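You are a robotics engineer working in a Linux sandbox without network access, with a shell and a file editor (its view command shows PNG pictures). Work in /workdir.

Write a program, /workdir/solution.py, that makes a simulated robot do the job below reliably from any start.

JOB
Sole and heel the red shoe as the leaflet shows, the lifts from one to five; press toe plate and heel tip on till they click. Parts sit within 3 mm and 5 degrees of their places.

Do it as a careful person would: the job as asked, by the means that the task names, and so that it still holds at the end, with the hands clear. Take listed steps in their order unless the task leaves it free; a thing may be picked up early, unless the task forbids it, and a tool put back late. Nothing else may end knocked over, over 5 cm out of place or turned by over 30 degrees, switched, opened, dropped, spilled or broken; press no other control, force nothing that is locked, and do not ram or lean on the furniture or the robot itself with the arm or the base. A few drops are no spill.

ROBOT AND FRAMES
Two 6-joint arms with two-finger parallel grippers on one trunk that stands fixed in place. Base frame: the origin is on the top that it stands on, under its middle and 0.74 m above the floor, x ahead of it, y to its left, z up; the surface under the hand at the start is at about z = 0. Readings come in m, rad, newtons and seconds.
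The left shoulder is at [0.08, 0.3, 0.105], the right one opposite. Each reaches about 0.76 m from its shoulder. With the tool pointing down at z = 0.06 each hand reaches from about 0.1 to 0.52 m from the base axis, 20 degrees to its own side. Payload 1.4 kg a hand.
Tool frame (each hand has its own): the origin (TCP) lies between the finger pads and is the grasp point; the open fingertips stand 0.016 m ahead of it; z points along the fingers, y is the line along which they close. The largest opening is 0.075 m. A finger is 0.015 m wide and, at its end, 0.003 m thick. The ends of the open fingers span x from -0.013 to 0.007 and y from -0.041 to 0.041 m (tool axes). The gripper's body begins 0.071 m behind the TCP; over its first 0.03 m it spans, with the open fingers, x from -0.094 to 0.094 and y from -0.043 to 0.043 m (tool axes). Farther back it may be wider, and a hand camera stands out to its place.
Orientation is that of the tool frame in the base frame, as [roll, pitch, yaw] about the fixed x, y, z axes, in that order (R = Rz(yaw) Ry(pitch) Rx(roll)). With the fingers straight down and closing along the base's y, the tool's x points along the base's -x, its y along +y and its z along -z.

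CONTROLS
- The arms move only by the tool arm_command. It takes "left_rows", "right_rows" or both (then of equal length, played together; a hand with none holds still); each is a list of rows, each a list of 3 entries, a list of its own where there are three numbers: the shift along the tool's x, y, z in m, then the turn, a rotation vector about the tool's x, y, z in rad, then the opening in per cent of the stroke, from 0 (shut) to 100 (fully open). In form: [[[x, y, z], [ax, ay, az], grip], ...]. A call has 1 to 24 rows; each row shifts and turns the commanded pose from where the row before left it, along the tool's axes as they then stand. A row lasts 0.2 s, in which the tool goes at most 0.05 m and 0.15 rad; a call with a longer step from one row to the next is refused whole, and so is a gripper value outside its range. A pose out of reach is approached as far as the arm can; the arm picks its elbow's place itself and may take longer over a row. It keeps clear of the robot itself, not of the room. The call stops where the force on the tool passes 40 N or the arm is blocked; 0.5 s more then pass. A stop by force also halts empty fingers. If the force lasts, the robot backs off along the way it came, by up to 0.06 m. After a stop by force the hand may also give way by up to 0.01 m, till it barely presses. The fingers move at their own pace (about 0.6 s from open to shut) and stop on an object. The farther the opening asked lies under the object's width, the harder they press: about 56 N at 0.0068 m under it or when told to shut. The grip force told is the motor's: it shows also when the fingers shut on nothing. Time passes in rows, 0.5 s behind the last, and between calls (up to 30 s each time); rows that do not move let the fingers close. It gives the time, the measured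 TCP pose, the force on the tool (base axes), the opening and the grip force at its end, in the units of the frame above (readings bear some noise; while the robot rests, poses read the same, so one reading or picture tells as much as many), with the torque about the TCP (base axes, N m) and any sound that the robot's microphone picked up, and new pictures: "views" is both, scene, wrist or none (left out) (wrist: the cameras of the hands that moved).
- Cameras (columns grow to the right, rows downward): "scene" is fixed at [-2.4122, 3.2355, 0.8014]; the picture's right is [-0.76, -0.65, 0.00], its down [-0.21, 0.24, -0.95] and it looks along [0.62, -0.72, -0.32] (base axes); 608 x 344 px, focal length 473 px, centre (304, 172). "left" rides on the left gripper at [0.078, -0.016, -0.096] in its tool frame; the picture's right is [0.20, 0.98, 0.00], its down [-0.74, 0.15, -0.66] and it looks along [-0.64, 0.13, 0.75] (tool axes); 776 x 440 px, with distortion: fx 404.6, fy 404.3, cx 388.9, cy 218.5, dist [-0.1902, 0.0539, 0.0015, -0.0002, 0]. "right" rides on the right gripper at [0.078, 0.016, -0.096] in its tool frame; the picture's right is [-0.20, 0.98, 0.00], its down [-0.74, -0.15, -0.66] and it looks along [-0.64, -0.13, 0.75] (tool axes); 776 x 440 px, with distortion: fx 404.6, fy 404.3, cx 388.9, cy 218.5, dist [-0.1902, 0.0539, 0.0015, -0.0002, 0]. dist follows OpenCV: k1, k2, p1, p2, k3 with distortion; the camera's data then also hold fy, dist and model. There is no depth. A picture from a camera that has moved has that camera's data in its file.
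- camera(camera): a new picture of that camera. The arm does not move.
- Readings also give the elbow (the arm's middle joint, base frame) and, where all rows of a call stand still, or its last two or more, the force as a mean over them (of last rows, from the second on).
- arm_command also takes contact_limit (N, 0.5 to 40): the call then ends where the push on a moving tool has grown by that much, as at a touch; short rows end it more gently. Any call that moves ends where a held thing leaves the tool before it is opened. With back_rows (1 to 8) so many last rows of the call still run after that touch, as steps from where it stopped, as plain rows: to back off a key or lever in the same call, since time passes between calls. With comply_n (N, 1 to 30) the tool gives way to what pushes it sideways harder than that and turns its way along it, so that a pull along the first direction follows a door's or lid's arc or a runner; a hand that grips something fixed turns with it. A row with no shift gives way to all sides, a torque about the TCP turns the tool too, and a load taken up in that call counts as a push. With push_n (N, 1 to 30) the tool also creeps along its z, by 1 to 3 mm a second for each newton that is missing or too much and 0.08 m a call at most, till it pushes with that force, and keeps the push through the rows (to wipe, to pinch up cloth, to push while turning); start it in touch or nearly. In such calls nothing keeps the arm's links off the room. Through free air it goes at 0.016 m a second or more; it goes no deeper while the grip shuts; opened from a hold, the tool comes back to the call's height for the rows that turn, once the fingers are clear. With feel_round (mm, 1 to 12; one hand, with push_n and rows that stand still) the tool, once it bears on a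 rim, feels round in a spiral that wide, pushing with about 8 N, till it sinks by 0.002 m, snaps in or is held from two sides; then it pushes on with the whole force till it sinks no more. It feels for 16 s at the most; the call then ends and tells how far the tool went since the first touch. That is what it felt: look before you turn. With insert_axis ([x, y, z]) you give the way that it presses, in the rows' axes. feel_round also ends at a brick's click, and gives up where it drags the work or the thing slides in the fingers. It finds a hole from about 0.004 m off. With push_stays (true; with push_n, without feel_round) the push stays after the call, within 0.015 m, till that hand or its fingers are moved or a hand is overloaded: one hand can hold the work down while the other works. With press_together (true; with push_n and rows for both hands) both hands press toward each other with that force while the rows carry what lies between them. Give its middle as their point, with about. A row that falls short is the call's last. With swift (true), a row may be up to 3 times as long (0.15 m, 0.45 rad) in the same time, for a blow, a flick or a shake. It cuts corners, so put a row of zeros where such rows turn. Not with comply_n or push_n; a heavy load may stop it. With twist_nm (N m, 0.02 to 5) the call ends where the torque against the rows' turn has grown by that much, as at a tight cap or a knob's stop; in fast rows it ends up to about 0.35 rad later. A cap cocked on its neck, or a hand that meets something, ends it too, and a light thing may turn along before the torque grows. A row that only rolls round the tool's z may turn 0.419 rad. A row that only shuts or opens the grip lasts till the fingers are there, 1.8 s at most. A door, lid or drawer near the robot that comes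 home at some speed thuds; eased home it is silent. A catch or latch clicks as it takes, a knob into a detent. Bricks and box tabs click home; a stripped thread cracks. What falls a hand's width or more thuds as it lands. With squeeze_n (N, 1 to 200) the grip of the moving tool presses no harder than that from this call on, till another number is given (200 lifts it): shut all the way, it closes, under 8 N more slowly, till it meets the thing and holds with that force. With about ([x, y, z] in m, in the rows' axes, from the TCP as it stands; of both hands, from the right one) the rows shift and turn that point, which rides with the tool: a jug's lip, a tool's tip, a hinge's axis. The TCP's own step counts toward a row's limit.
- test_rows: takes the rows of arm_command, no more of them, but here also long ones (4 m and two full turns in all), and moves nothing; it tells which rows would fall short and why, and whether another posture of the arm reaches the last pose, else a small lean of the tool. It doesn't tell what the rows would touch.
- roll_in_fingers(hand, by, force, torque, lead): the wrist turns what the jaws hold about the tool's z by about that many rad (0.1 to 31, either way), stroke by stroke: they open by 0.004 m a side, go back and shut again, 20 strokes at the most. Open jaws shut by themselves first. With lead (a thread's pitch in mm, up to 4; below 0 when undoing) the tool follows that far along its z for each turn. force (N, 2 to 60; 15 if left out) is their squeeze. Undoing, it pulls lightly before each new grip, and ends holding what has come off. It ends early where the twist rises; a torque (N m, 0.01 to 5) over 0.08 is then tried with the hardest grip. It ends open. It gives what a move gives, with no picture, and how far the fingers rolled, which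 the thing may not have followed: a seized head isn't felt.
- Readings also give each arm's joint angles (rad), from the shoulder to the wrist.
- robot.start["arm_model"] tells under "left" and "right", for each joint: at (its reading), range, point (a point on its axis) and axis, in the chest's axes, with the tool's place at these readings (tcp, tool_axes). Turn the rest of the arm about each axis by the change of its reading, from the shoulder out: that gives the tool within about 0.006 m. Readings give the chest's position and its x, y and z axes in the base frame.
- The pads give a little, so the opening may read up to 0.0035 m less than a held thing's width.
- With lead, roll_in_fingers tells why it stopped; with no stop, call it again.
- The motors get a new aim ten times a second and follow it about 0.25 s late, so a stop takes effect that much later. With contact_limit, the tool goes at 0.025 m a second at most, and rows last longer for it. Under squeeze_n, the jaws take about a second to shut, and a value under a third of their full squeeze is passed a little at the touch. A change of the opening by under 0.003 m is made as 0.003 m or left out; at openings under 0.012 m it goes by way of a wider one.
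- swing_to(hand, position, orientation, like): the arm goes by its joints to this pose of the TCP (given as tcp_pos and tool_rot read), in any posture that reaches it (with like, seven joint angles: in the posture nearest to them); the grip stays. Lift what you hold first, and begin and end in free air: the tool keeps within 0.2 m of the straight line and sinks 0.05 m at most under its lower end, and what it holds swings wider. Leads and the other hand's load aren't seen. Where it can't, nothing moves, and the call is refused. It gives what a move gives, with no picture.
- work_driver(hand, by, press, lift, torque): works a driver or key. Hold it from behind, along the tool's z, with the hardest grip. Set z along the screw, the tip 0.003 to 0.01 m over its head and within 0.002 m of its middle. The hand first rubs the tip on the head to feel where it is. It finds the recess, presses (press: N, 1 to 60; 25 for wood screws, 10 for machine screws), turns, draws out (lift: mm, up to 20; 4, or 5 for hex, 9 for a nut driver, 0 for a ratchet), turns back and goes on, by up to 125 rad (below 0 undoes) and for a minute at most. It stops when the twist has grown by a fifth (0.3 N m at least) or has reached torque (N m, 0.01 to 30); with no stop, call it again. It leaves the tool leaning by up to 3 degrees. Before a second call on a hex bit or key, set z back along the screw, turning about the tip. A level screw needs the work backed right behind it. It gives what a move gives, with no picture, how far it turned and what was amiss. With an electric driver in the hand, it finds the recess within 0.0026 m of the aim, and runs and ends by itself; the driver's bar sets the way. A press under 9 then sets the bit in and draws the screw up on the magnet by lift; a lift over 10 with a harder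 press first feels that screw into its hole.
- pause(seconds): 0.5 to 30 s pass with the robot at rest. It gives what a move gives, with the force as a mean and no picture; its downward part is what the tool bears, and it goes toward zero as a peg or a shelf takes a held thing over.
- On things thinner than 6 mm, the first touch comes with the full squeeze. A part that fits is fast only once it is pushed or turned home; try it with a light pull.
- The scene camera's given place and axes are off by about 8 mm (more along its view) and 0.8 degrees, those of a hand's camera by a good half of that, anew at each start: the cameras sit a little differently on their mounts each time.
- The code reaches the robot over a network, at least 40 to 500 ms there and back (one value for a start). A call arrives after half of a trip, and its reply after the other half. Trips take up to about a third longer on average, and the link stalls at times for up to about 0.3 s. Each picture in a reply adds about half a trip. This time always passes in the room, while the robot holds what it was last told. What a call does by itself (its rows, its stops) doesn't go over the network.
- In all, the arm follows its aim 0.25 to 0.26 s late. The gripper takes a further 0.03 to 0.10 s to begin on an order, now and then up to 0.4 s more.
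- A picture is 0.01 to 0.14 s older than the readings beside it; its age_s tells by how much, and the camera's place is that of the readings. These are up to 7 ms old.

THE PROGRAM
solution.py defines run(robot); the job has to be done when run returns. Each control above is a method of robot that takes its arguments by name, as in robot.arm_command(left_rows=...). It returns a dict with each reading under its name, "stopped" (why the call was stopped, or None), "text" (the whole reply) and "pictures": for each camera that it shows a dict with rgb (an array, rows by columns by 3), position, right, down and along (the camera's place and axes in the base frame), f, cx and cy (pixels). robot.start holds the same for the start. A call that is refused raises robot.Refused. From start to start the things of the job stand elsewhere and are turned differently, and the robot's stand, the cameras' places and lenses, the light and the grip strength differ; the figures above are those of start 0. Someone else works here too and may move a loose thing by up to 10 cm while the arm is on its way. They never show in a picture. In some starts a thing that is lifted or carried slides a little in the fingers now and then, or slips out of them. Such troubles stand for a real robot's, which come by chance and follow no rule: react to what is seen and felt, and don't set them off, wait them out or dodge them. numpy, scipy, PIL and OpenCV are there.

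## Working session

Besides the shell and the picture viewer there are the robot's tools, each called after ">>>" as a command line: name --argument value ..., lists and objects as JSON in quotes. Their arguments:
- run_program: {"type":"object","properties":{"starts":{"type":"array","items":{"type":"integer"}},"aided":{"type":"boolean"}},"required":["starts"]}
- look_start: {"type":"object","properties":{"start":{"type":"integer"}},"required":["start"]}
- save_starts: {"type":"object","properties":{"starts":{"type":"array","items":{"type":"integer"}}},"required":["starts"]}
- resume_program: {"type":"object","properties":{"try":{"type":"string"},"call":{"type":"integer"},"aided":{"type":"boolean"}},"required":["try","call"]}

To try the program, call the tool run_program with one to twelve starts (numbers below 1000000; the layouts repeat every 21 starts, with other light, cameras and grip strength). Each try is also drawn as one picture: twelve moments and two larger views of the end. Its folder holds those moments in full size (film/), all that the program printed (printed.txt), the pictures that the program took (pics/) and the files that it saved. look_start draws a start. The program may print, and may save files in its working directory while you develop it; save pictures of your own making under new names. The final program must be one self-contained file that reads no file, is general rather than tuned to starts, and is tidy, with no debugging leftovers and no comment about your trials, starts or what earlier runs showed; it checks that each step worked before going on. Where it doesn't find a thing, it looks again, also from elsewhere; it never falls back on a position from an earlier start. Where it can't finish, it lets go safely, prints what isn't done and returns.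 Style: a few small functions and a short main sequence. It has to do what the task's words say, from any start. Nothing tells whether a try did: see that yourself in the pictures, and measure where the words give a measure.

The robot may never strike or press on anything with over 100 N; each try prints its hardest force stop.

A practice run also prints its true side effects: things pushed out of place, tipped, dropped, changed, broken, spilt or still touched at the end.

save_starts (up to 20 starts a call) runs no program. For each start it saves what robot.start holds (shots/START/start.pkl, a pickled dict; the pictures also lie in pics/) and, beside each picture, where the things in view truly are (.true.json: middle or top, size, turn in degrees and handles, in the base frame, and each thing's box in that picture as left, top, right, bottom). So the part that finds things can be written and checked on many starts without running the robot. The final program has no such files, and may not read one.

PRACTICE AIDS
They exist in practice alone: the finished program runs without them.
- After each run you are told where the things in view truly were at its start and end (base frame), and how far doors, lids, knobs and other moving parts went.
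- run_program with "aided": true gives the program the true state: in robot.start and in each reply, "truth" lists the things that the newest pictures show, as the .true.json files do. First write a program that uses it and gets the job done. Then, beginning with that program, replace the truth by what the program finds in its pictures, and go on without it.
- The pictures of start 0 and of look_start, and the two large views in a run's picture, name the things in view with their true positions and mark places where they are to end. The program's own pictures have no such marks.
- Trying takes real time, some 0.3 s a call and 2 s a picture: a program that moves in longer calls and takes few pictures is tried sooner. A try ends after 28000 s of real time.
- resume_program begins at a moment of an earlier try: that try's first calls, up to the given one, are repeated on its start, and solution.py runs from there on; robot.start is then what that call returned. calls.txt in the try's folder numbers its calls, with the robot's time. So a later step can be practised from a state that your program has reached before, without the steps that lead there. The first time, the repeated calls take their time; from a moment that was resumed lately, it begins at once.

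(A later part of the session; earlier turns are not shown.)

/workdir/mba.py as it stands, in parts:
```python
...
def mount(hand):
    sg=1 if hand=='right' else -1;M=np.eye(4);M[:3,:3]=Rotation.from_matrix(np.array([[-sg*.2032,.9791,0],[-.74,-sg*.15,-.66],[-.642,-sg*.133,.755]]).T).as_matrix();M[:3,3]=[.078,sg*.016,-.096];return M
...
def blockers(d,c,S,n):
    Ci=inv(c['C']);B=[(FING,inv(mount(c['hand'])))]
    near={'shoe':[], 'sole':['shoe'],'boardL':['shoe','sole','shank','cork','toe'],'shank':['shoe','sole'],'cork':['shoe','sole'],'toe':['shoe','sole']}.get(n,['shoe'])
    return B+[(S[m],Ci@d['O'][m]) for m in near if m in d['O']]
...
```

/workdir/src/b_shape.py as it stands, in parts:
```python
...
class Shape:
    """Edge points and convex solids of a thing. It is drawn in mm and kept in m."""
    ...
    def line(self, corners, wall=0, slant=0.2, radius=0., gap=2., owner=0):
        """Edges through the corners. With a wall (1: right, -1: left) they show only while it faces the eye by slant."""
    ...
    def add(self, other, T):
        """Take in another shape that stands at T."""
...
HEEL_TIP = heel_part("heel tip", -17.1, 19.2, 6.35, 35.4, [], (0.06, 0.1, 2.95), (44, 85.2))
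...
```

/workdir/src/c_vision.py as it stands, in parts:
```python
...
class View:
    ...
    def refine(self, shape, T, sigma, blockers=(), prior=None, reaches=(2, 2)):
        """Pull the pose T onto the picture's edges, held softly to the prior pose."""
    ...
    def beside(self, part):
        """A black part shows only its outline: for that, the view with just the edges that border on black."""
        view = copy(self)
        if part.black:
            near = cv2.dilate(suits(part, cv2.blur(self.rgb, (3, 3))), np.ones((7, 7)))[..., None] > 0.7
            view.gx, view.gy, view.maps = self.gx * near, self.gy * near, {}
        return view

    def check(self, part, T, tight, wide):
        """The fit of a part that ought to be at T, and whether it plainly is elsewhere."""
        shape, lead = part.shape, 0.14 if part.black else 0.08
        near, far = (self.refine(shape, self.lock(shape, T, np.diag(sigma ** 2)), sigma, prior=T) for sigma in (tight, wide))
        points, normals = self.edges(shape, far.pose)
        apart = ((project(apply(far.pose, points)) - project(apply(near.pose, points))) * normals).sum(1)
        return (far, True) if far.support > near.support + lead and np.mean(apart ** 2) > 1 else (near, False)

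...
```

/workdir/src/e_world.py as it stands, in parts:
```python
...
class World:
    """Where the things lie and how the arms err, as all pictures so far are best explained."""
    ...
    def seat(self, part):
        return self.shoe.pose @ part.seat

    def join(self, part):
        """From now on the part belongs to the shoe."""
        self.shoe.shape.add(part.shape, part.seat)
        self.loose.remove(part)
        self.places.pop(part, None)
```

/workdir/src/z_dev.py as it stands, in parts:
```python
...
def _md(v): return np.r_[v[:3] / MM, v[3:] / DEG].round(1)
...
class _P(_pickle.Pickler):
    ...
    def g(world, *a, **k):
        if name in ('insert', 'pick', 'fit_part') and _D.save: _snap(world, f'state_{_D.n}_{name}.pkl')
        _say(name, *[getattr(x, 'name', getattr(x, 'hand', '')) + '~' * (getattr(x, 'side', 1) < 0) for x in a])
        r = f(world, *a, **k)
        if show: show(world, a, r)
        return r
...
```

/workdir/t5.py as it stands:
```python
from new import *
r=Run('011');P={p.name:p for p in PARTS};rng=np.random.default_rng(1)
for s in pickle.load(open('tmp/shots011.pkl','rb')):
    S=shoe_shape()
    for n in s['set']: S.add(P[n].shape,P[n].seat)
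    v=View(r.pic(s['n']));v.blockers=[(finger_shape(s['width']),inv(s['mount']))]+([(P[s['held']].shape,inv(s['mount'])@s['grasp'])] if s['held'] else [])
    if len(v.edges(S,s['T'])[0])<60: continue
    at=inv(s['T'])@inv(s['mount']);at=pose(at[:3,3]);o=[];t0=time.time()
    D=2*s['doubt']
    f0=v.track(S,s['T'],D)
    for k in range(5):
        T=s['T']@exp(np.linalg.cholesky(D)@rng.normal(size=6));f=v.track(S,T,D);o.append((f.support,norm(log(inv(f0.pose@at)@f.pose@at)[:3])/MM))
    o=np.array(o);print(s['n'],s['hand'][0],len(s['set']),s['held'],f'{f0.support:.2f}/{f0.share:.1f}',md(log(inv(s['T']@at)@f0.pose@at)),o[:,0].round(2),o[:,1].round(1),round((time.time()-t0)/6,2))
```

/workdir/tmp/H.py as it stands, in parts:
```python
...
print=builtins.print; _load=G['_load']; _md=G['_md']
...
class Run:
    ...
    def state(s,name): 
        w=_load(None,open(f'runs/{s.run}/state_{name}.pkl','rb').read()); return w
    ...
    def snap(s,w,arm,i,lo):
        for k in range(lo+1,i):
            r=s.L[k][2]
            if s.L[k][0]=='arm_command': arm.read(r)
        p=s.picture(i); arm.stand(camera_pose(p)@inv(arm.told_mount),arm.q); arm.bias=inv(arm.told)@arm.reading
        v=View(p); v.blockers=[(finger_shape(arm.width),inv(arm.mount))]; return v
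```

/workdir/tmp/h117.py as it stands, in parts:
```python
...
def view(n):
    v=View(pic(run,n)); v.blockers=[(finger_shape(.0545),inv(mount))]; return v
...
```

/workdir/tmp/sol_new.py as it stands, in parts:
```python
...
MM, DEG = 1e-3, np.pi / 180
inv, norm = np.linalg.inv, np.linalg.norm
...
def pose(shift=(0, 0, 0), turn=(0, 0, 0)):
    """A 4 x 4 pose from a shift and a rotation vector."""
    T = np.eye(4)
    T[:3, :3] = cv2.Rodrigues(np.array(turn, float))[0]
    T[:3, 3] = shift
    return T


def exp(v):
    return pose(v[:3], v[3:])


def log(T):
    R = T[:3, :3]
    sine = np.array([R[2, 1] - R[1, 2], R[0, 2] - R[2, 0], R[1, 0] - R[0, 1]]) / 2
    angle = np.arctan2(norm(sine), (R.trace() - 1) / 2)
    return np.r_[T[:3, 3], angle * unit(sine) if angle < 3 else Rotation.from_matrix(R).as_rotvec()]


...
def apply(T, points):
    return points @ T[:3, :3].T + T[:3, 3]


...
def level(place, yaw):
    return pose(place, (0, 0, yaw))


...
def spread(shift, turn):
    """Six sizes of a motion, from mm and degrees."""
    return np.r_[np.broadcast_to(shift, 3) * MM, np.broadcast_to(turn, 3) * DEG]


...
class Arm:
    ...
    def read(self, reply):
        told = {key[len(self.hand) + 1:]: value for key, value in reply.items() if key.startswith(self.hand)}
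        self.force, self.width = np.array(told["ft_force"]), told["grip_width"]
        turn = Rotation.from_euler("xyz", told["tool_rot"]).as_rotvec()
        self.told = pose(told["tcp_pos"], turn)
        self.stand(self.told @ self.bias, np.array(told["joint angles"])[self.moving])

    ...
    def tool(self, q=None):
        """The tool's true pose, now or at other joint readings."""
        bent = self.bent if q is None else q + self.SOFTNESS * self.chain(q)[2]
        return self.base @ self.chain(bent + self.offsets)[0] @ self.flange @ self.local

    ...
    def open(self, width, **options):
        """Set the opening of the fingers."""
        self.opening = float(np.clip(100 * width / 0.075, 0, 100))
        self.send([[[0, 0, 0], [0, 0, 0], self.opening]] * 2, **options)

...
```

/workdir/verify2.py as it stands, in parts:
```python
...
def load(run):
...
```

View /workdir/tmp/m.png

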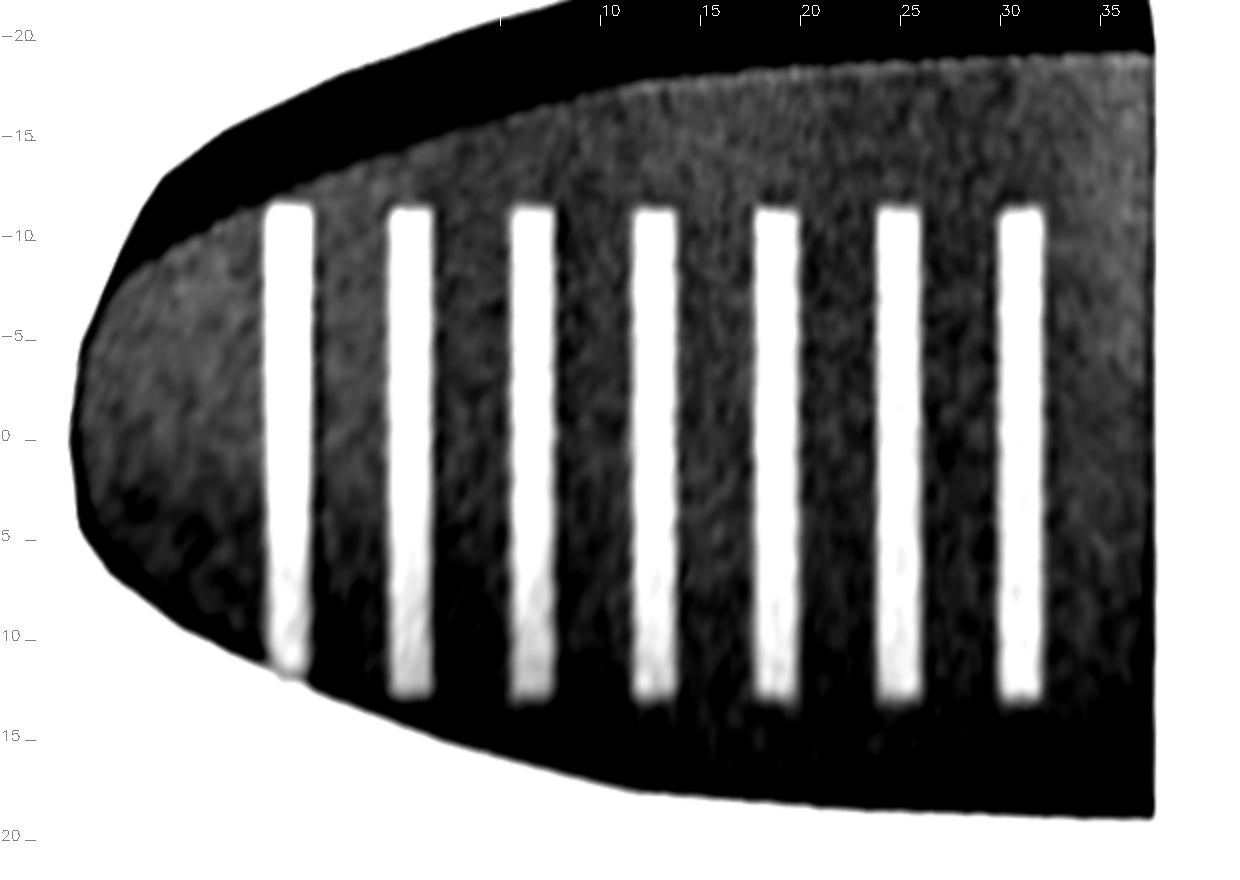

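```bash
cd /workdir && cat > tmp/t4.py <<'E'
exec(open('tmp/H.py').read())
from copy import deepcopy
cases=pickle.load(open('tmp/tipcases.pkl','rb'))
tip=HEEL_TIP
rib=Shape()
for k in range(7):
    x=-5.65+6.11*k;z=35.4+6.35+float(os.environ.get('RZ',.3))
    rib.line([(x-1.05,-12.2,z),(x+1.05,-12.2,z),(x+1.05,12.2,z),(x-1.05,12.2,z),(x-1.05,-12.2,z)],gap=float(os.environ.get('GAP',3)))
ribbed=Shape().add(tip.shape,np.eye(4)).add(rib,inv(tip.seat)); ribbed.owners[:]=0
def make(scale,aniso,ribs):
    def fit_held(self,view,arm):
        part=arm.held; seen=view.beside(part); tight=spread(0.35,(0.4,0.4,1))
        shape=ribbed if ribs else part.shape
        if scale: 
            shape=Shape().add(shape,np.diag([min(1,(arm.width+1.6*MM)/arm.span),1,1,1]))
        p=copy(part);p.shape=shape
        T=max((inv(arm.mount)@grasp for grasp in arm.grasps),key=lambda T:seen.refine(shape,T,tight).support)
        for wide in ([spread((.6,2,2),(4,1,1.5)),spread((1,6,6),(12,2,4))] if aniso else [spread(2,4),spread(6,12)]):
            fit,moved=seen.check(p,T,tight,wide)
            if fit.support>.6:break
        arm.grasp=arm.mount@fit.pose;arm.grasps+=[arm.grasp]*moved
        view.blockers.append((shape,fit.pose)); arm.info=(fit.support,moved)
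    return fit_held
V=eval(sys.argv[1]);res={v:[] for v in V}
for run,n,looks in cases:
    R=Run(run);out=[]
    for var in V:
        World.fit_held=make(*var)
        w=R.state(f'{n}_insert');arm=w.left;lo=n;es=[]
        for i,x in looks[:7]:
            v=R.snap(w,arm,i,lo);lo=i;w.snap=lambda a,v=v:v
            g['_look'](w,arm)
            if not x: continue
            e=_md(log(inv(w.seat(tip))@arm.tool()@arm.grasp))
            SH=level([min((.3414,.2914),key=lambda v:abs(v-w.shoe.pose[0,3])),.2072,.1187],-90*DEG)
            P=apply(SH@tip.seat,tip.shape.points);d=SH[:3,:3].T@(np.array(x['centre'])-(P.min(0)+P.max(0))/2)/MM-(.6,-.4,.7)
            if abs(d[1])>12: continue
            es.append([*(e[:3]-d),e[5]-(x['yaw']+90),np.hypot(e[3],e[4])-x['tilt'],*arm.info])
        if es:
            es=np.array(es,float);res[var].append(es)
            out.append(f"{np.abs(es[:,:3]).max():.1f} y{np.abs(es[:,3]).max():.1f} t{np.abs(es[:,4]).max():.1f} s{es[:,5].min():.2f} m{int(es[:,6].sum())}")
    print(run[:3],run[9:].ljust(4),' | '.join(out),flush=True)
for var in V:
    E=np.vstack(res[var]);print(var,'mean',E[:,:6].mean(0),'rms',np.sqrt((E[:,:5]**2).mean(0)))
E
time python tmp/t4.py "[(0,0,0),(1,0,0),(1,1,0),(1,0,1),(1,1,1)]"
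```

```text
058 107  2.3 y3.3 t1.9 s0.71 m0 | 2.3 y3.3 t1.9 s0.71 m0 | 2.3 y3.3 t1.9 s0.71 m0 | 2.1 y2.8 t1.8 s0.59 m0 | 2.1 y2.8 t1.8 s0.59 m0
065 138  1.6 y2.7 t1.6 s0.71 m0 | 1.4 y2.3 t1.8 s0.71 m0 | 1.4 y2.3 t1.8 s0.71 m0 | 1.6 y1.5 t1.9 s0.67 m0 | 1.6 y1.5 t1.9 s0.67 m0
065 139  2.1 y3.0 t1.7 s0.82 m0 | 1.0 y0.7 t0.5 s0.82 m0 | 1.0 y0.7 t0.5 s0.82 m0 | 1.2 y0.6 t0.4 s0.69 m0 | 1.2 y0.6 t0.4 s0.69 m0
065 140  1.0 y0.2 t0.4 s0.70 m0 | 1.0 y0.2 t0.4 s0.74 m0 | 1.0 y0.2 t0.4 s0.74 m0 | 1.1 y0.3 t0.4 s0.71 m0 | 1.1 y0.3 t0.4 s0.71 m0
065 142  1.3 y0.7 t0.7 s0.76 m0 | 1.3 y0.7 t0.8 s0.78 m0 | 1.3 y0.7 t0.8 s0.78 m0 | 1.5 y0.7 t0.8 s0.72 m0 | 1.5 y0.7 t0.8 s0.72 m0
065 143  1.8 y2.3 t1.8 s0.73 m0 | 1.8 y2.0 t1.9 s0.73 m0 | 1.8 y2.0 t1.9 s0.73 m0 | 1.8 y1.0 t1.7 s0.74 m0 | 1.8 y1.0 t1.7 s0.74 m0
065 144  1.4 y1.9 t1.9 s0.86 m0 | 1.3 y1.6 t1.9 s0.85 m0 | 1.3 y1.6 t1.9 s0.85 m0 | 1.6 y1.0 t1.6 s0.77 m0 | 1.6 y1.0 t1.6 s0.77 m0
065 145  1.5 y0.6 t0.8 s0.75 m0 | 1.1 y0.7 t0.7 s0.79 m0 | 1.1 y0.7 t0.7 s0.79 m0 | 1.2 y0.6 t0.8 s0.73 m0 | 1.2 y0.6 t0.8 s0.73 m0
065 147  1.9 y4.5 t0.7 s0.72 m2 | 1.4 y2.0 t3.1 s0.66 m2 | 1.1 y3.6 t2.0 s0.59 m1 | 2.1 y0.7 t0.9 s0.66 m1 | 2.1 y0.8 t0.9 s0.66 m1
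065 148  1.2 y4.0 t2.9 s0.64 m1 | 0.8 y2.8 t2.2 s0.72 m1 | 0.9 y2.5 t1.9 s0.70 m1 | 2.2 y0.8 t0.9 s0.74 m1 | 2.1 y0.9 t1.2 s0.74 m1
085 146  1.4 y3.8 t1.8 s0.60 m0 | 1.3 y3.3 t1.9 s0.60 m0 | 2.0 y3.3 t4.1 s0.66 m1 | 0.9 y0.7 t0.7 s0.70 m0 | 0.9 y0.7 t0.7 s0.70 m0
085 149  2.1 y0.8 t4.5 s0.63 m1 | 2.1 y0.7 t4.5 s0.68 m1 | 2.1 y0.4 t4.2 s0.68 m1 | 2.2 y0.3 t0.5 s0.66 m0 | 2.2 y0.3 t0.5 s0.66 m0
085 150  1.7 y2.1 t0.4 s0.80 m0 | 1.6 y1.7 t0.6 s0.80 m0 | 1.6 y1.7 t0.6 s0.80 m0 | 1.7 y1.0 t0.7 s0.83 m0 | 1.7 y1.0 t0.7 s0.83 m0
085 151  1.1 y4.0 t3.1 s0.78 m1 | 1.0 y1.7 t2.1 s0.60 m1 | 1.0 y1.2 t0.6 s0.88 m1 | 1.6 y0.8 t0.7 s0.82 m1 | 1.6 y0.8 t0.7 s0.83 m1
085 152  1.2 y3.0 t1.4 s0.75 m0 | 1.1 y2.7 t1.6 s0.75 m0 | 1.1 y2.7 t1.6 s0.75 m0 | 1.2 y1.6 t1.9 s0.71 m0 | 1.2 y1.6 t1.9 s0.71 m0
085 153  1.2 y2.1 t2.0 s0.73 m1 | 1.0 y0.7 t0.6 s0.73 m0 | 1.0 y0.7 t0.6 s0.73 m0 | 1.1 y0.7 t0.6 s0.74 m0 | 1.1 y0.7 t0.6 s0.74 m0
085 154  1.3 y0.3 t0.4 s0.64 m0 | 1.2 y0.3 t0.4 s0.64 m0 | 1.2 y0.3 t0.4 s0.64 m0 | 1.2 y0.3 t0.4 s0.76 m0 | 1.2 y0.3 t0.4 s0.76 m0
085 155  1.4 y2.9 t2.1 s0.76 m1 | 0.9 y0.9 t0.4 s0.76 m0 | 0.9 y0.9 t0.4 s0.76 m0 | 1.0 y0.8 t0.5 s0.73 m0 | 1.0 y0.8 t0.5 s0.73 m0
085 156  1.0 y0.7 t0.4 s0.69 m0 | 1.0 y1.0 t0.4 s0.69 m0 | 1.0 y1.0 t0.4 s0.69 m0 | 0.9 y0.8 t0.5 s0.64 m0 | 0.9 y0.8 t0.5 s0.64 m0
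085 158  1.1 y0.3 t0.5 s0.66 m0 | 1.1 y0.3 t0.5 s0.66 m0 | 1.1 y0.3 t0.5 s0.66 m0 | 1.3 y0.2 t0.6 s0.66 m0 | 1.3 y0.2 t0.6 s0.66 m0
085 159  1.0 y1.2 t0.3 s0.69 m0 | 0.9 y1.2 t0.3 s0.72 m0 | 0.9 y1.2 t0.3 s0.72 m0 | 0.9 y0.9 t0.2 s0.66 m0 | 0.9 y0.9 t0.2 s0.66 m0
085 160  1.4 y1.0 t0.7 s0.59 m0 | 1.5 y1.3 t0.6 s0.65 m0 | 1.5 y1.3 t0.6 s0.65 m0 | 1.7 y1.0 t0.8 s0.66 m0 | 1.7 y1.0 t0.8 s0.66 m0
(0, 0, 0) mean [ 0.3   0.63 -0.45 -0.9  -0.26  0.78] rms [0.53 0.79 0.72 1.57 1.09]
(1, 0, 0) mean [ 0.34  0.54 -0.38 -0.67 -0.11  0.77] rms [0.53 0.76 0.65 1.06 0.82]
(1, 1, 0) mean [ 0.33  0.58 -0.41 -0.74 -0.11  0.79] rms [0.52 0.74 0.68 1.2  0.83]
(1, 0, 1) mean [ 0.29  0.83 -0.61 -0.33 -0.04  0.78] rms [0.51 0.99 0.87 0.6  0.53]
(1, 1, 1) mean [ 0.3   0.83 -0.61 -0.34 -0.06  0.78] rms [0.51 0.98 0.85 0.61 0.53]
real	3m59.739s
user	7m33.923s
sys	0m5.154s
```

```bash
cd /workdir && export OMP_NUM_THREADS=1 OPENBLAS_NUM_THREADS=1; (RZ=0 python tmp/t4.py "[(1,0,1),(0,0,1)]" > tmp/o1.txt &  RZ=0.6 python tmp/t4.py "[(1,0,1),(0,0,1)]" > tmp/o2.txt; wait); paste -d'#' tmp/o1.txt tmp/o2.txt | cut -c1-230
```

```text
058 107  3.5 y2.0 t1.9 s0.71 m1 | 3.5 y2.5 t1.7 s0.63 m1#058 107  3.9 y2.3 t1.8 s0.68 m1 | 3.9 y2.7 t1.6 s0.62 m1
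065 138  1.5 y1.4 t1.9 s0.67 m0 | 1.7 y2.2 t1.8 s0.54 m0#065 138  1.6 y1.5 t1.9 s0.66 m0 | 4.0 y0.6 t0.6 s0.72 m1
065 139  1.2 y0.7 t0.4 s0.71 m0 | 4.1 y0.7 t1.0 s0.73 m1#065 139  1.3 y0.6 t0.4 s0.68 m0 | 4.5 y0.6 t1.3 s0.75 m1
065 140  1.0 y0.3 t0.4 s0.72 m0 | 1.0 y0.3 t0.4 s0.54 m0#065 140  1.1 y0.3 t0.4 s0.67 m0 | 3.1 y0.3 t0.5 s0.76 m1
065 142  1.4 y0.7 t0.8 s0.74 m0 | 1.4 y0.7 t0.8 s0.64 m0#065 142  1.5 y0.7 t0.8 s0.69 m0 | 1.5 y0.7 t0.8 s0.61 m0
065 143  1.7 y1.0 t1.7 s0.72 m0 | 2.0 y1.7 t2.0 s0.61 m0#065 143  1.9 y1.1 t1.7 s0.74 m0 | 2.0 y1.8 t1.9 s0.59 m0
065 144  1.6 y0.9 t1.6 s0.78 m0 | 1.7 y1.5 t1.8 s0.67 m0#065 144  1.7 y1.1 t1.7 s0.75 m0 | 1.7 y1.6 t1.8 s0.63 m0
065 145  1.2 y0.5 t0.7 s0.75 m0 | 1.3 y0.6 t0.8 s0.62 m0#065 145  1.2 y0.6 t0.9 s0.71 m0 | 3.6 y0.6 t1.2 s0.83 m1
065 147  2.0 y0.7 t0.7 s0.64 m1 | 4.2 y1.2 t0.5 s0.69 m2#065 147  2.3 y0.6 t1.0 s0.68 m1 | 4.4 y1.1 t0.8 s0.71 m2
065 148  2.0 y0.8 t0.9 s0.72 m1 | 3.4 y1.1 t0.8 s0.61 m2#065 148  2.4 y0.8 t0.8 s0.76 m1 | 3.8 y1.1 t1.0 s0.65 m2
085 146  0.8 y0.6 t0.7 s0.72 m0 | 1.5 y3.1 t1.9 s0.57 m0#085 146  1.4 y2.3 t1.8 s0.70 m0 | 4.4 y1.3 t0.8 s0.73 m1
085 149  2.2 y0.2 t0.5 s0.67 m0 | 2.1 y0.2 t0.6 s0.51 m0#085 149  2.2 y0.3 t0.5 s0.64 m0 | 3.8 y0.4 t2.1 s0.73 m1
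085 150  1.7 y0.9 t0.8 s0.82 m0 | 1.9 y1.6 t0.6 s0.71 m0#085 150  1.8 y1.1 t0.7 s0.81 m0 | 1.9 y1.7 t0.5 s0.68 m0
085 151  1.3 y0.8 t0.6 s0.81 m1 | 3.5 y0.9 t2.5 s0.84 m2#085 151  1.8 y0.8 t1.0 s0.83 m1 | 3.8 y0.9 t2.7 s0.85 m2
085 152  0.9 y1.1 t0.7 s0.72 m0 | 1.3 y2.5 t1.6 s0.57 m0#085 152  1.2 y1.7 t1.9 s0.70 m0 | 4.7 y1.1 t0.9 s0.75 m1
085 153  1.0 y0.7 t0.6 s0.74 m0 | 3.5 y0.7 t2.2 s0.80 m1#085 153  1.1 y0.7 t0.7 s0.71 m0 | 3.7 y0.7 t2.3 s0.81 m1
085 154  1.2 y0.4 t0.4 s0.76 m0 | 1.2 y0.4 t0.4 s0.63 m0#085 154  1.3 y0.3 t0.3 s0.74 m0 | 1.3 y0.3 t0.3 s0.61 m0
085 155  1.0 y0.8 t0.5 s0.75 m0 | 4.0 y1.0 t2.4 s0.81 m1#085 155  1.1 y0.8 t0.5 s0.71 m0 | 4.4 y0.9 t2.7 s0.82 m1
085 156  0.9 y0.9 t0.5 s0.66 m0 | 0.8 y0.8 t0.6 s0.56 m0#085 156  0.9 y0.7 t0.5 s0.61 m0 | 3.3 y0.9 t2.4 s0.73 m1
085 158  1.3 y0.2 t0.6 s0.66 m0 | 3.8 y0.4 t1.8 s0.68 m1#085 158  1.3 y0.2 t0.6 s0.63 m0 | 4.3 y0.4 t2.2 s0.68 m1
085 159  0.8 y0.9 t0.3 s0.67 m0 | 2.9 y0.9 t2.0 s0.76 m1#085 159  0.9 y0.9 t0.3 s0.63 m0 | 3.4 y0.9 t2.4 s0.76 m1
085 160  1.7 y1.0 t0.7 s0.67 m0 | 4.6 y1.2 t1.0 s0.80 m1#085 160  1.7 y1.0 t0.8 s0.63 m0 | 5.1 y1.2 t1.4 s0.82 m1
(1, 0, 1) mean [ 0.25  0.76 -0.54 -0.3  -0.01  0.78] rms [0.48 0.95 0.82 0.52 0.48]#(1, 0, 1) mean [ 0.32  0.93 -0.74 -0.33 -0.01  0.78] rms [0.53 1.11 1.01 0.59 0.56]
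(0, 0, 1) mean [ 0.24  0.9  -0.66 -0.37  0.06  0.77] rms [0.49 1.29 1.13 0.69 0.67]#(0, 0, 1) mean [ 0.26  1.2  -0.98 -0.34  0.18  0.79] rms [0.52 1.67 1.48 0.6  0.74]
```

```bash
cd /workdir && export OMP_NUM_THREADS=1 OPENBLAS_NUM_THREADS=1; python - <<'E'
s=open('tmp/t4.py').read()
s=s[:s.index('V=eval')]+'''
World.fit_held=make(1,0,1)
for run,n,looks in cases:
    R=Run(run);w=R.state(f'{n}_insert');arm=w.left;lo=n;out=[]
    for i,x in looks[:4]:
        v=R.snap(w,arm,i,lo);lo=i;w.snap=lambda a,v=v:v
        g['_look'](w,arm); v.blockers=v.blockers[:1]
        ks=np.arange(.92,1.021,.005)
        seen=v.beside(tip)
        fits=[seen.refine(Shape().add(ribbed,np.diag([k,1,1,1])),inv(arm.mount)@arm.grasp,spread((1,.5,.5),(.5,.5,2)),reaches=(3,2,2)) for k in ks]
        sc=np.array([f.support for f in fits]);wt=np.exp((sc-sc.max())/.01)
        out.append(f"w{arm.width/MM:.1f} F{R.L[i][2].get('left_finger_force',0):.0f} L{(ks*wt).sum()/wt.sum()*arm.span/MM:.1f} s{sc.max():.2f}")
    print(run[9:],' | '.join(out),flush=True)
'''
open('tmp/t5.py','w').write(s)
E
RZ=0 python tmp/t5.py
```

```text
107 w52.7 F0 L53.3 s0.83 | w53.7 F0 L54.8 s0.79 | w53.7 F0 L54.6 s0.79 | w53.7 F0 L54.4 s0.80
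138 w52.1 F0 L53.3 s0.72 | w53.0 F0 L54.2 s0.79 | w53.8 F0 L54.5 s0.77 | w53.8 F0 L54.5 s0.73
139 w51.6 F0 L52.5 s0.78 | w54.0 F0 L54.8 s0.77 | w53.5 F0 L54.8 s0.81 | w53.5 F0 L54.8 s0.77
140 w52.4 F0 L53.2 s0.82 | w53.3 F0 L54.7 s0.77 | w53.5 F0 L54.8 s0.78 | w53.5 F0 L54.8 s0.80
142 w52.8 F0 L53.5 s0.87 | w53.7 F0 L54.6 s0.84 | w53.5 F0 L54.7 s0.84 | w53.5 F0 L54.7 s0.86
143 w52.2 F0 L53.6 s0.77 | w53.2 F0 L54.4 s0.77 | w53.4 F0 L54.6 s0.79 | w53.4 F0 L54.7 s0.73
144 w52.6 F0 L53.6 s0.84 | w53.6 F0 L54.6 s0.88 | w53.4 F0 L54.6 s0.88 | w53.4 F0 L54.6 s0.87
145 w52.7 F0 L53.5 s0.84 | w53.5 F0 L54.7 s0.84 | w53.5 F0 L54.7 s0.81 | w53.5 F0 L54.8 s0.85
147 w51.6 F0 L53.1 s0.75 | w53.6 F0 L55.2 s0.75 | w53.0 F0 L55.3 s0.71 | w53.0 F0 L55.2 s0.69
148 w52.2 F0 L53.7 s0.83 | w53.1 F0 L55.1 s0.83 | w53.1 F0 L55.4 s0.82 | w53.1 F0 L55.4 s0.81
146 w51.7 F0 L52.5 s0.80 | w54.0 F0 L54.9 s0.77 | w53.6 F0 L54.8 s0.76 | w53.6 F0 L54.8 s0.76
149 w52.3 F0 L53.1 s0.74 | w53.4 F0 L54.8 s0.76 | w53.6 F0 L55.0 s0.75 | w53.6 F0 L55.0 s0.74
150 w52.4 F0 L53.7 s0.85 | w53.6 F0 L54.7 s0.85 | w53.6 F0 L54.7 s0.86 | w53.6 F0 L54.6 s0.84
151 w51.7 F0 L53.2 s0.87 | w53.6 F0 L55.1 s0.86 | w53.1 F0 L55.1 s0.86 | w53.1 F0 L55.1 s0.86
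152 w52.0 F0 L52.7 s0.82 | w53.5 F0 L54.3 s0.79 | w53.5 F0 L54.3 s0.77 | w53.5 F0 L54.5 s0.80
153 w52.4 F0 L53.0 s0.86 | w53.4 F0 L54.5 s0.85 | w53.8 F0 L54.7 s0.84 | w53.8 F0 L54.7 s0.81
154 w52.6 F0 L53.4 s0.85 | w53.5 F0 L54.6 s0.81 | w53.3 F0 L54.9 s0.80 | w53.3 F0 L54.8 s0.78
155 w52.0 F0 L52.6 s0.87 | w53.3 F0 L54.7 s0.85 | w53.6 F0 L54.7 s0.85 | w53.6 F0 L54.7 s0.81
156 w52.8 F0 L53.4 s0.82 | w53.6 F0 L54.7 s0.81 | w53.6 F0 L54.8 s0.80 | w53.6 F0 L54.8 s0.72
158 w52.4 F0 L53.1 s0.74 | w53.8 F0 L54.8 s0.75 | w53.5 F0 L54.8 s0.74 | w53.5 F0 L54.7 s0.70
159 w52.4 F0 L53.0 s0.81 | w53.2 F0 L54.5 s0.80 | w53.5 F0 L54.6 s0.77 | w53.5 F0 L54.7 s0.77
160 w52.3 F0 L52.7 s0.83 | w53.4 F0 L54.6 s0.83 | w53.4 F0 L54.8 s0.82 | w53.4 F0 L54.7 s0.81
```

```bash
cd /workdir && export OMP_NUM_THREADS=1 OPENBLAS_NUM_THREADS=1; sed -i 's/min(1,(arm.width+1.6\*MM)\/arm.span)/(arm.width+1.2*MM)\/arm.span/' tmp/t4.py; (RZ=0 GAP=8 python tmp/t4.py "[(1,0,1),(1,0,0)]" > tmp/o1.txt &  RZ=0 GAP=4.5 python tmp/t4.py "[(1,0,1),(1,1,1)]" > tmp/o2.txt; wait); paste -d'#' tmp/o1.txt tmp/o2.txt | cut -c1-230
```

```text
058 107  2.2 y3.1 t1.9 s0.63 m0 | 2.3 y3.3 t1.9 s0.72 m0#058 107  2.2 y2.9 t2.0 s0.60 m0 | 2.2 y2.9 t2.0 s0.60 m0
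065 138  1.2 y0.6 t0.6 s0.66 m0 | 1.4 y2.3 t1.8 s0.70 m0#065 138  1.2 y0.5 t0.6 s0.65 m0 | 1.2 y0.5 t0.6 s0.65 m0
065 139  1.2 y0.7 t0.4 s0.72 m0 | 1.1 y0.7 t0.4 s0.80 m0#065 139  1.2 y0.6 t0.4 s0.74 m0 | 1.2 y0.6 t0.4 s0.74 m0
065 140  1.0 y0.3 t0.4 s0.73 m0 | 1.0 y0.3 t0.4 s0.72 m0#065 140  1.0 y0.3 t0.5 s0.75 m0 | 1.0 y0.3 t0.5 s0.75 m0
065 142  1.4 y0.7 t0.7 s0.78 m0 | 1.3 y0.6 t0.8 s0.78 m0#065 142  1.4 y0.6 t0.7 s0.80 m0 | 1.4 y0.6 t0.7 s0.80 m0
065 143  1.0 y0.5 t0.3 s0.70 m0 | 1.0 y0.5 t0.3 s0.75 m0#065 143  1.1 y0.5 t0.3 s0.73 m0 | 1.1 y0.5 t0.3 s0.73 m0
065 144  1.3 y1.1 t1.7 s0.76 m0 | 1.0 y0.6 t0.5 s0.83 m0#065 144  1.3 y0.9 t1.6 s0.79 m0 | 1.3 y0.9 t1.6 s0.79 m0
065 145  1.1 y0.6 t0.7 s0.76 m0 | 1.2 y0.6 t0.8 s0.79 m0#065 145  1.1 y0.5 t0.7 s0.78 m0 | 1.1 y0.5 t0.7 s0.78 m0
065 147  1.1 y1.1 t0.7 s0.65 m1 | 1.1 y1.6 t1.0 s0.66 m1#065 147  1.5 y0.6 t0.5 s0.63 m1 | 1.2 y1.8 t1.4 s0.63 m1
065 148  1.3 y0.9 t1.0 s0.67 m1 | 0.8 y2.3 t1.8 s0.70 m1#065 148  1.3 y0.8 t0.8 s0.70 m1 | 1.4 y0.7 t0.6 s0.70 m1
085 146  0.9 y0.8 t0.7 s0.67 m0 | 0.9 y0.9 t0.7 s0.60 m0#085 146  0.9 y0.8 t0.7 s0.70 m0 | 0.9 y0.8 t0.7 s0.70 m0
085 149  2.0 y0.3 t0.5 s0.65 m0 | 2.0 y0.7 t4.6 s0.69 m1#085 149  2.1 y0.2 t0.5 s0.67 m0 | 2.1 y0.2 t0.5 s0.67 m0
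085 150  1.0 y0.8 t0.3 s0.78 m0 | 1.0 y0.8 t0.3 s0.80 m0#085 150  1.0 y0.7 t0.3 s0.81 m0 | 1.0 y0.7 t0.3 s0.81 m0
085 151  0.8 y0.8 t0.4 s0.80 m1 | 1.2 y1.5 t1.9 s0.62 m1#085 151  0.9 y0.8 t0.4 s0.81 m1 | 0.9 y0.8 t0.4 s0.81 m1
085 152  1.0 y1.1 t0.6 s0.72 m0 | 0.9 y2.8 t2.6 s0.73 m0#085 152  1.0 y1.1 t0.6 s0.74 m0 | 1.0 y1.1 t0.6 s0.74 m0
085 153  1.1 y0.8 t0.7 s0.75 m0 | 1.0 y0.8 t0.6 s0.72 m0#085 153  1.1 y0.8 t0.7 s0.77 m0 | 1.1 y0.8 t0.7 s0.77 m0
085 154  1.1 y0.5 t0.4 s0.69 m0 | 1.2 y0.5 t0.4 s0.68 m0#085 154  1.1 y0.5 t0.4 s0.72 m0 | 1.1 y0.5 t0.4 s0.72 m0
085 155  0.9 y0.8 t0.5 s0.76 m0 | 0.9 y0.9 t0.4 s0.76 m0#085 155  0.9 y0.8 t0.5 s0.79 m0 | 0.9 y0.8 t0.5 s0.79 m0
085 156  0.9 y0.9 t0.5 s0.67 m0 | 1.0 y1.0 t0.5 s0.69 m0#085 156  0.9 y0.8 t0.5 s0.70 m0 | 0.9 y0.8 t0.5 s0.70 m0
085 158  1.2 y0.2 t0.5 s0.64 m0 | 1.1 y0.2 t0.5 s0.65 m0#085 158  1.2 y0.2 t0.5 s0.68 m0 | 1.2 y0.2 t0.5 s0.68 m0
085 159  0.9 y0.9 t0.3 s0.73 m0 | 0.9 y1.0 t0.3 s0.74 m0#085 159  0.9 y0.9 t0.3 s0.73 m0 | 0.9 y0.9 t0.3 s0.73 m0
085 160  1.5 y1.1 t0.7 s0.71 m0 | 1.5 y1.2 t0.6 s0.71 m0#085 160  1.6 y1.0 t0.7 s0.73 m0 | 1.6 y1.0 t0.7 s0.73 m0
(1, 0, 1) mean [ 0.32  0.57 -0.36 -0.35 -0.05  0.75] rms [0.52 0.73 0.6  0.62 0.45]#(1, 0, 1) mean [ 0.3   0.59 -0.38 -0.29 -0.02  0.77] rms [0.51 0.76 0.63 0.56 0.44]
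(1, 0, 0) mean [ 0.36  0.46 -0.31 -0.56 -0.08  0.78] rms [0.55 0.71 0.58 0.92 0.72]#(1, 1, 1) mean [ 0.31  0.58 -0.36 -0.32 -0.04  0.77] rms [0.52 0.74 0.61 0.6  0.47]
```

```bash
cd /workdir && sed -n 48,94p src/b_shape.py | cut -c1-130; grep -n "\.check(\|\.black" src/[a-g]*.py | cut -c1-170
```

```text
# The shoe's frame: the origin is the foot of the rear heel pin, x points to the toe, z up.
BENDS, SHOE_HEIGHT, BLOCK_HEIGHT, BOARD_HEIGHT = (42.1, 114), 118.7 * MM, 20 * MM, 8 * MM
HEEL_PINS, TOE_PINS = [(0, 0), (24, 0)], [(189.2, 4.6), (189.2, -16.5)]
WELT = [(-22.2, -0.6), (-21.8, -5.3), (-20.9, -10), (-15.7, -15), (-7.1, -18.8), (1.9, -21.3), (11.5, -23.4),
        (23.7, -24.4), (38.4, -25), (62.4, -24.7), (74.8, -27.3), (102.1, -34.5), (121, -38.9), (136, -41.1),
        (148, -40.3), (161.9, -38.7), (174.2, -36.4), (187.9, -31.4), (197.3, -26.5), (202.9, -21.5), (205.7, -15.9),
        (206.5, -6.4), (205.6, 3.1), (202.5, 9.2), (195.9, 15.7), (184.6, 22.1), (173, 27.5), (160.6, 31.1),
        (148.5, 33.9), (135.7, 36.3), (120.5, 35.9), (104, 34.1), (89.5, 32.1), (62.5, 27.7), (38.2, 26.5),
        (23.7, 25.2), (11.5, 23.4), (1.9, 20.8), (-6.4, 17.9), (-14, 14.3), (-19, 10.4), (-21.3, 6.5)]
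POCKET = [(128.8, -26.8), (131.8, -29.7), (145.8, -29.2), (160, -27.6), (170.8, -25.6), (179.4, -22.7), (181.4, -20.7),
          (181.4, 10.6), (180, 13.1), (171, 17.4), (160.4, 20.7), (146.4, 24), (134.8, 26.2), (131.1, 25.6),
          (128.9, 23.4)]
TOE = [(181.1, -32.2), (189.6, -28.7), (196.7, -24.8), (201.5, -20.5), (204.2, -15.5), (205, -6.2), (204.1, 2.8),
       (201.4, 8.2), (194.3, 14.9), (181.2, 22.3)]
HEEL = [(0.005, 0.06), (0.019, 0.274), (0.06, 0.421), (0.137, 0.568), (0.252, 0.708), (0.396, 0.838), (0.538, 0.937),
        (0.747, 0.984), (1, 1)]


def rise(x):
    """The height of the welt along the shoe."""
    return np.interp(x, BENDS, (0, 33.9))


def draped(outline, height, side=1):
    """A closed outline laid over the welt at a height, with corners at its bends; upside down for side -1."""
    outline, corners = np.array(outline, float), []
    for a, b in zip(outline, np.roll(outline, -1, 0)):
        cuts = sorted((x - a[0]) / (b[0] - a[0]) for x in BENDS if (a[0] - x) * (b[0] - x) < 0)
        corners += [a + t * (b - a) for t in [0, *cuts]]
    corners = np.array(corners + corners[:1])
    return np.c_[corners, side * rise(corners[:, 0]) + height]


def sections(corners):
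    """The corners of the heel, the waist and the forepart."""
    limits = (-np.inf, *BENDS, np.inf)
    parts = [corners[(corners[:, 0] > a - 1e-6) & (corners[:, 0] < b + 1e-6)] for a, b in zip(limits, limits[1:])]
    return [part for part in parts if len(part) > 2]


def strip(x0, x1, half, r):
    """The outline of a strip with rounded corners."""
    centres = [(x1 - r, half - r), (x0 + r, half - r), (x0 + r, r - half), (x1 - r, r - half)]
    return [(x + r * np.cos(a), y + r * np.sin(a)) for k, (x, y) in enumerate(centres)
            for a in (np.arange(4) * 30 + k * 90) * DEG]


src/b_shape.py:196:        self.side, self.black, self.faint = -1 if other else 1, colour[2] < 3.3, 0.15 * (name == "cork filler")
src/b_shape.py:203:        shape.line(top, wall=-1 if self.black else 0, slant=-0.2).line(top - (0, 0, thick), wall=1)
src/c_vision.py:33:    slack = (0.12, 0.2, 0.4) + 0.25 * np.r_[np.abs(part.colour[:2]) + part.black, 0]
src/c_vision.py:163:        if part.black:
src/c_vision.py:170:        shape, lead = part.shape, 0.14 if part.black else 0.08
src/e_world.py:117:            fit, moved = seen.check(part, T, tight, wide)
src/g_job.py:183:    arm.open(0, squeeze_n=10 if part.black else 200)
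src/g_job.py:270:                    start = behind(T, unit(shift)) if part.black else T
src/g_job.py:487:    fit, _ = view.beside(part).check(part, inv(arm.camera()) @ world.seat(part), tight, spread(2, 4))
```

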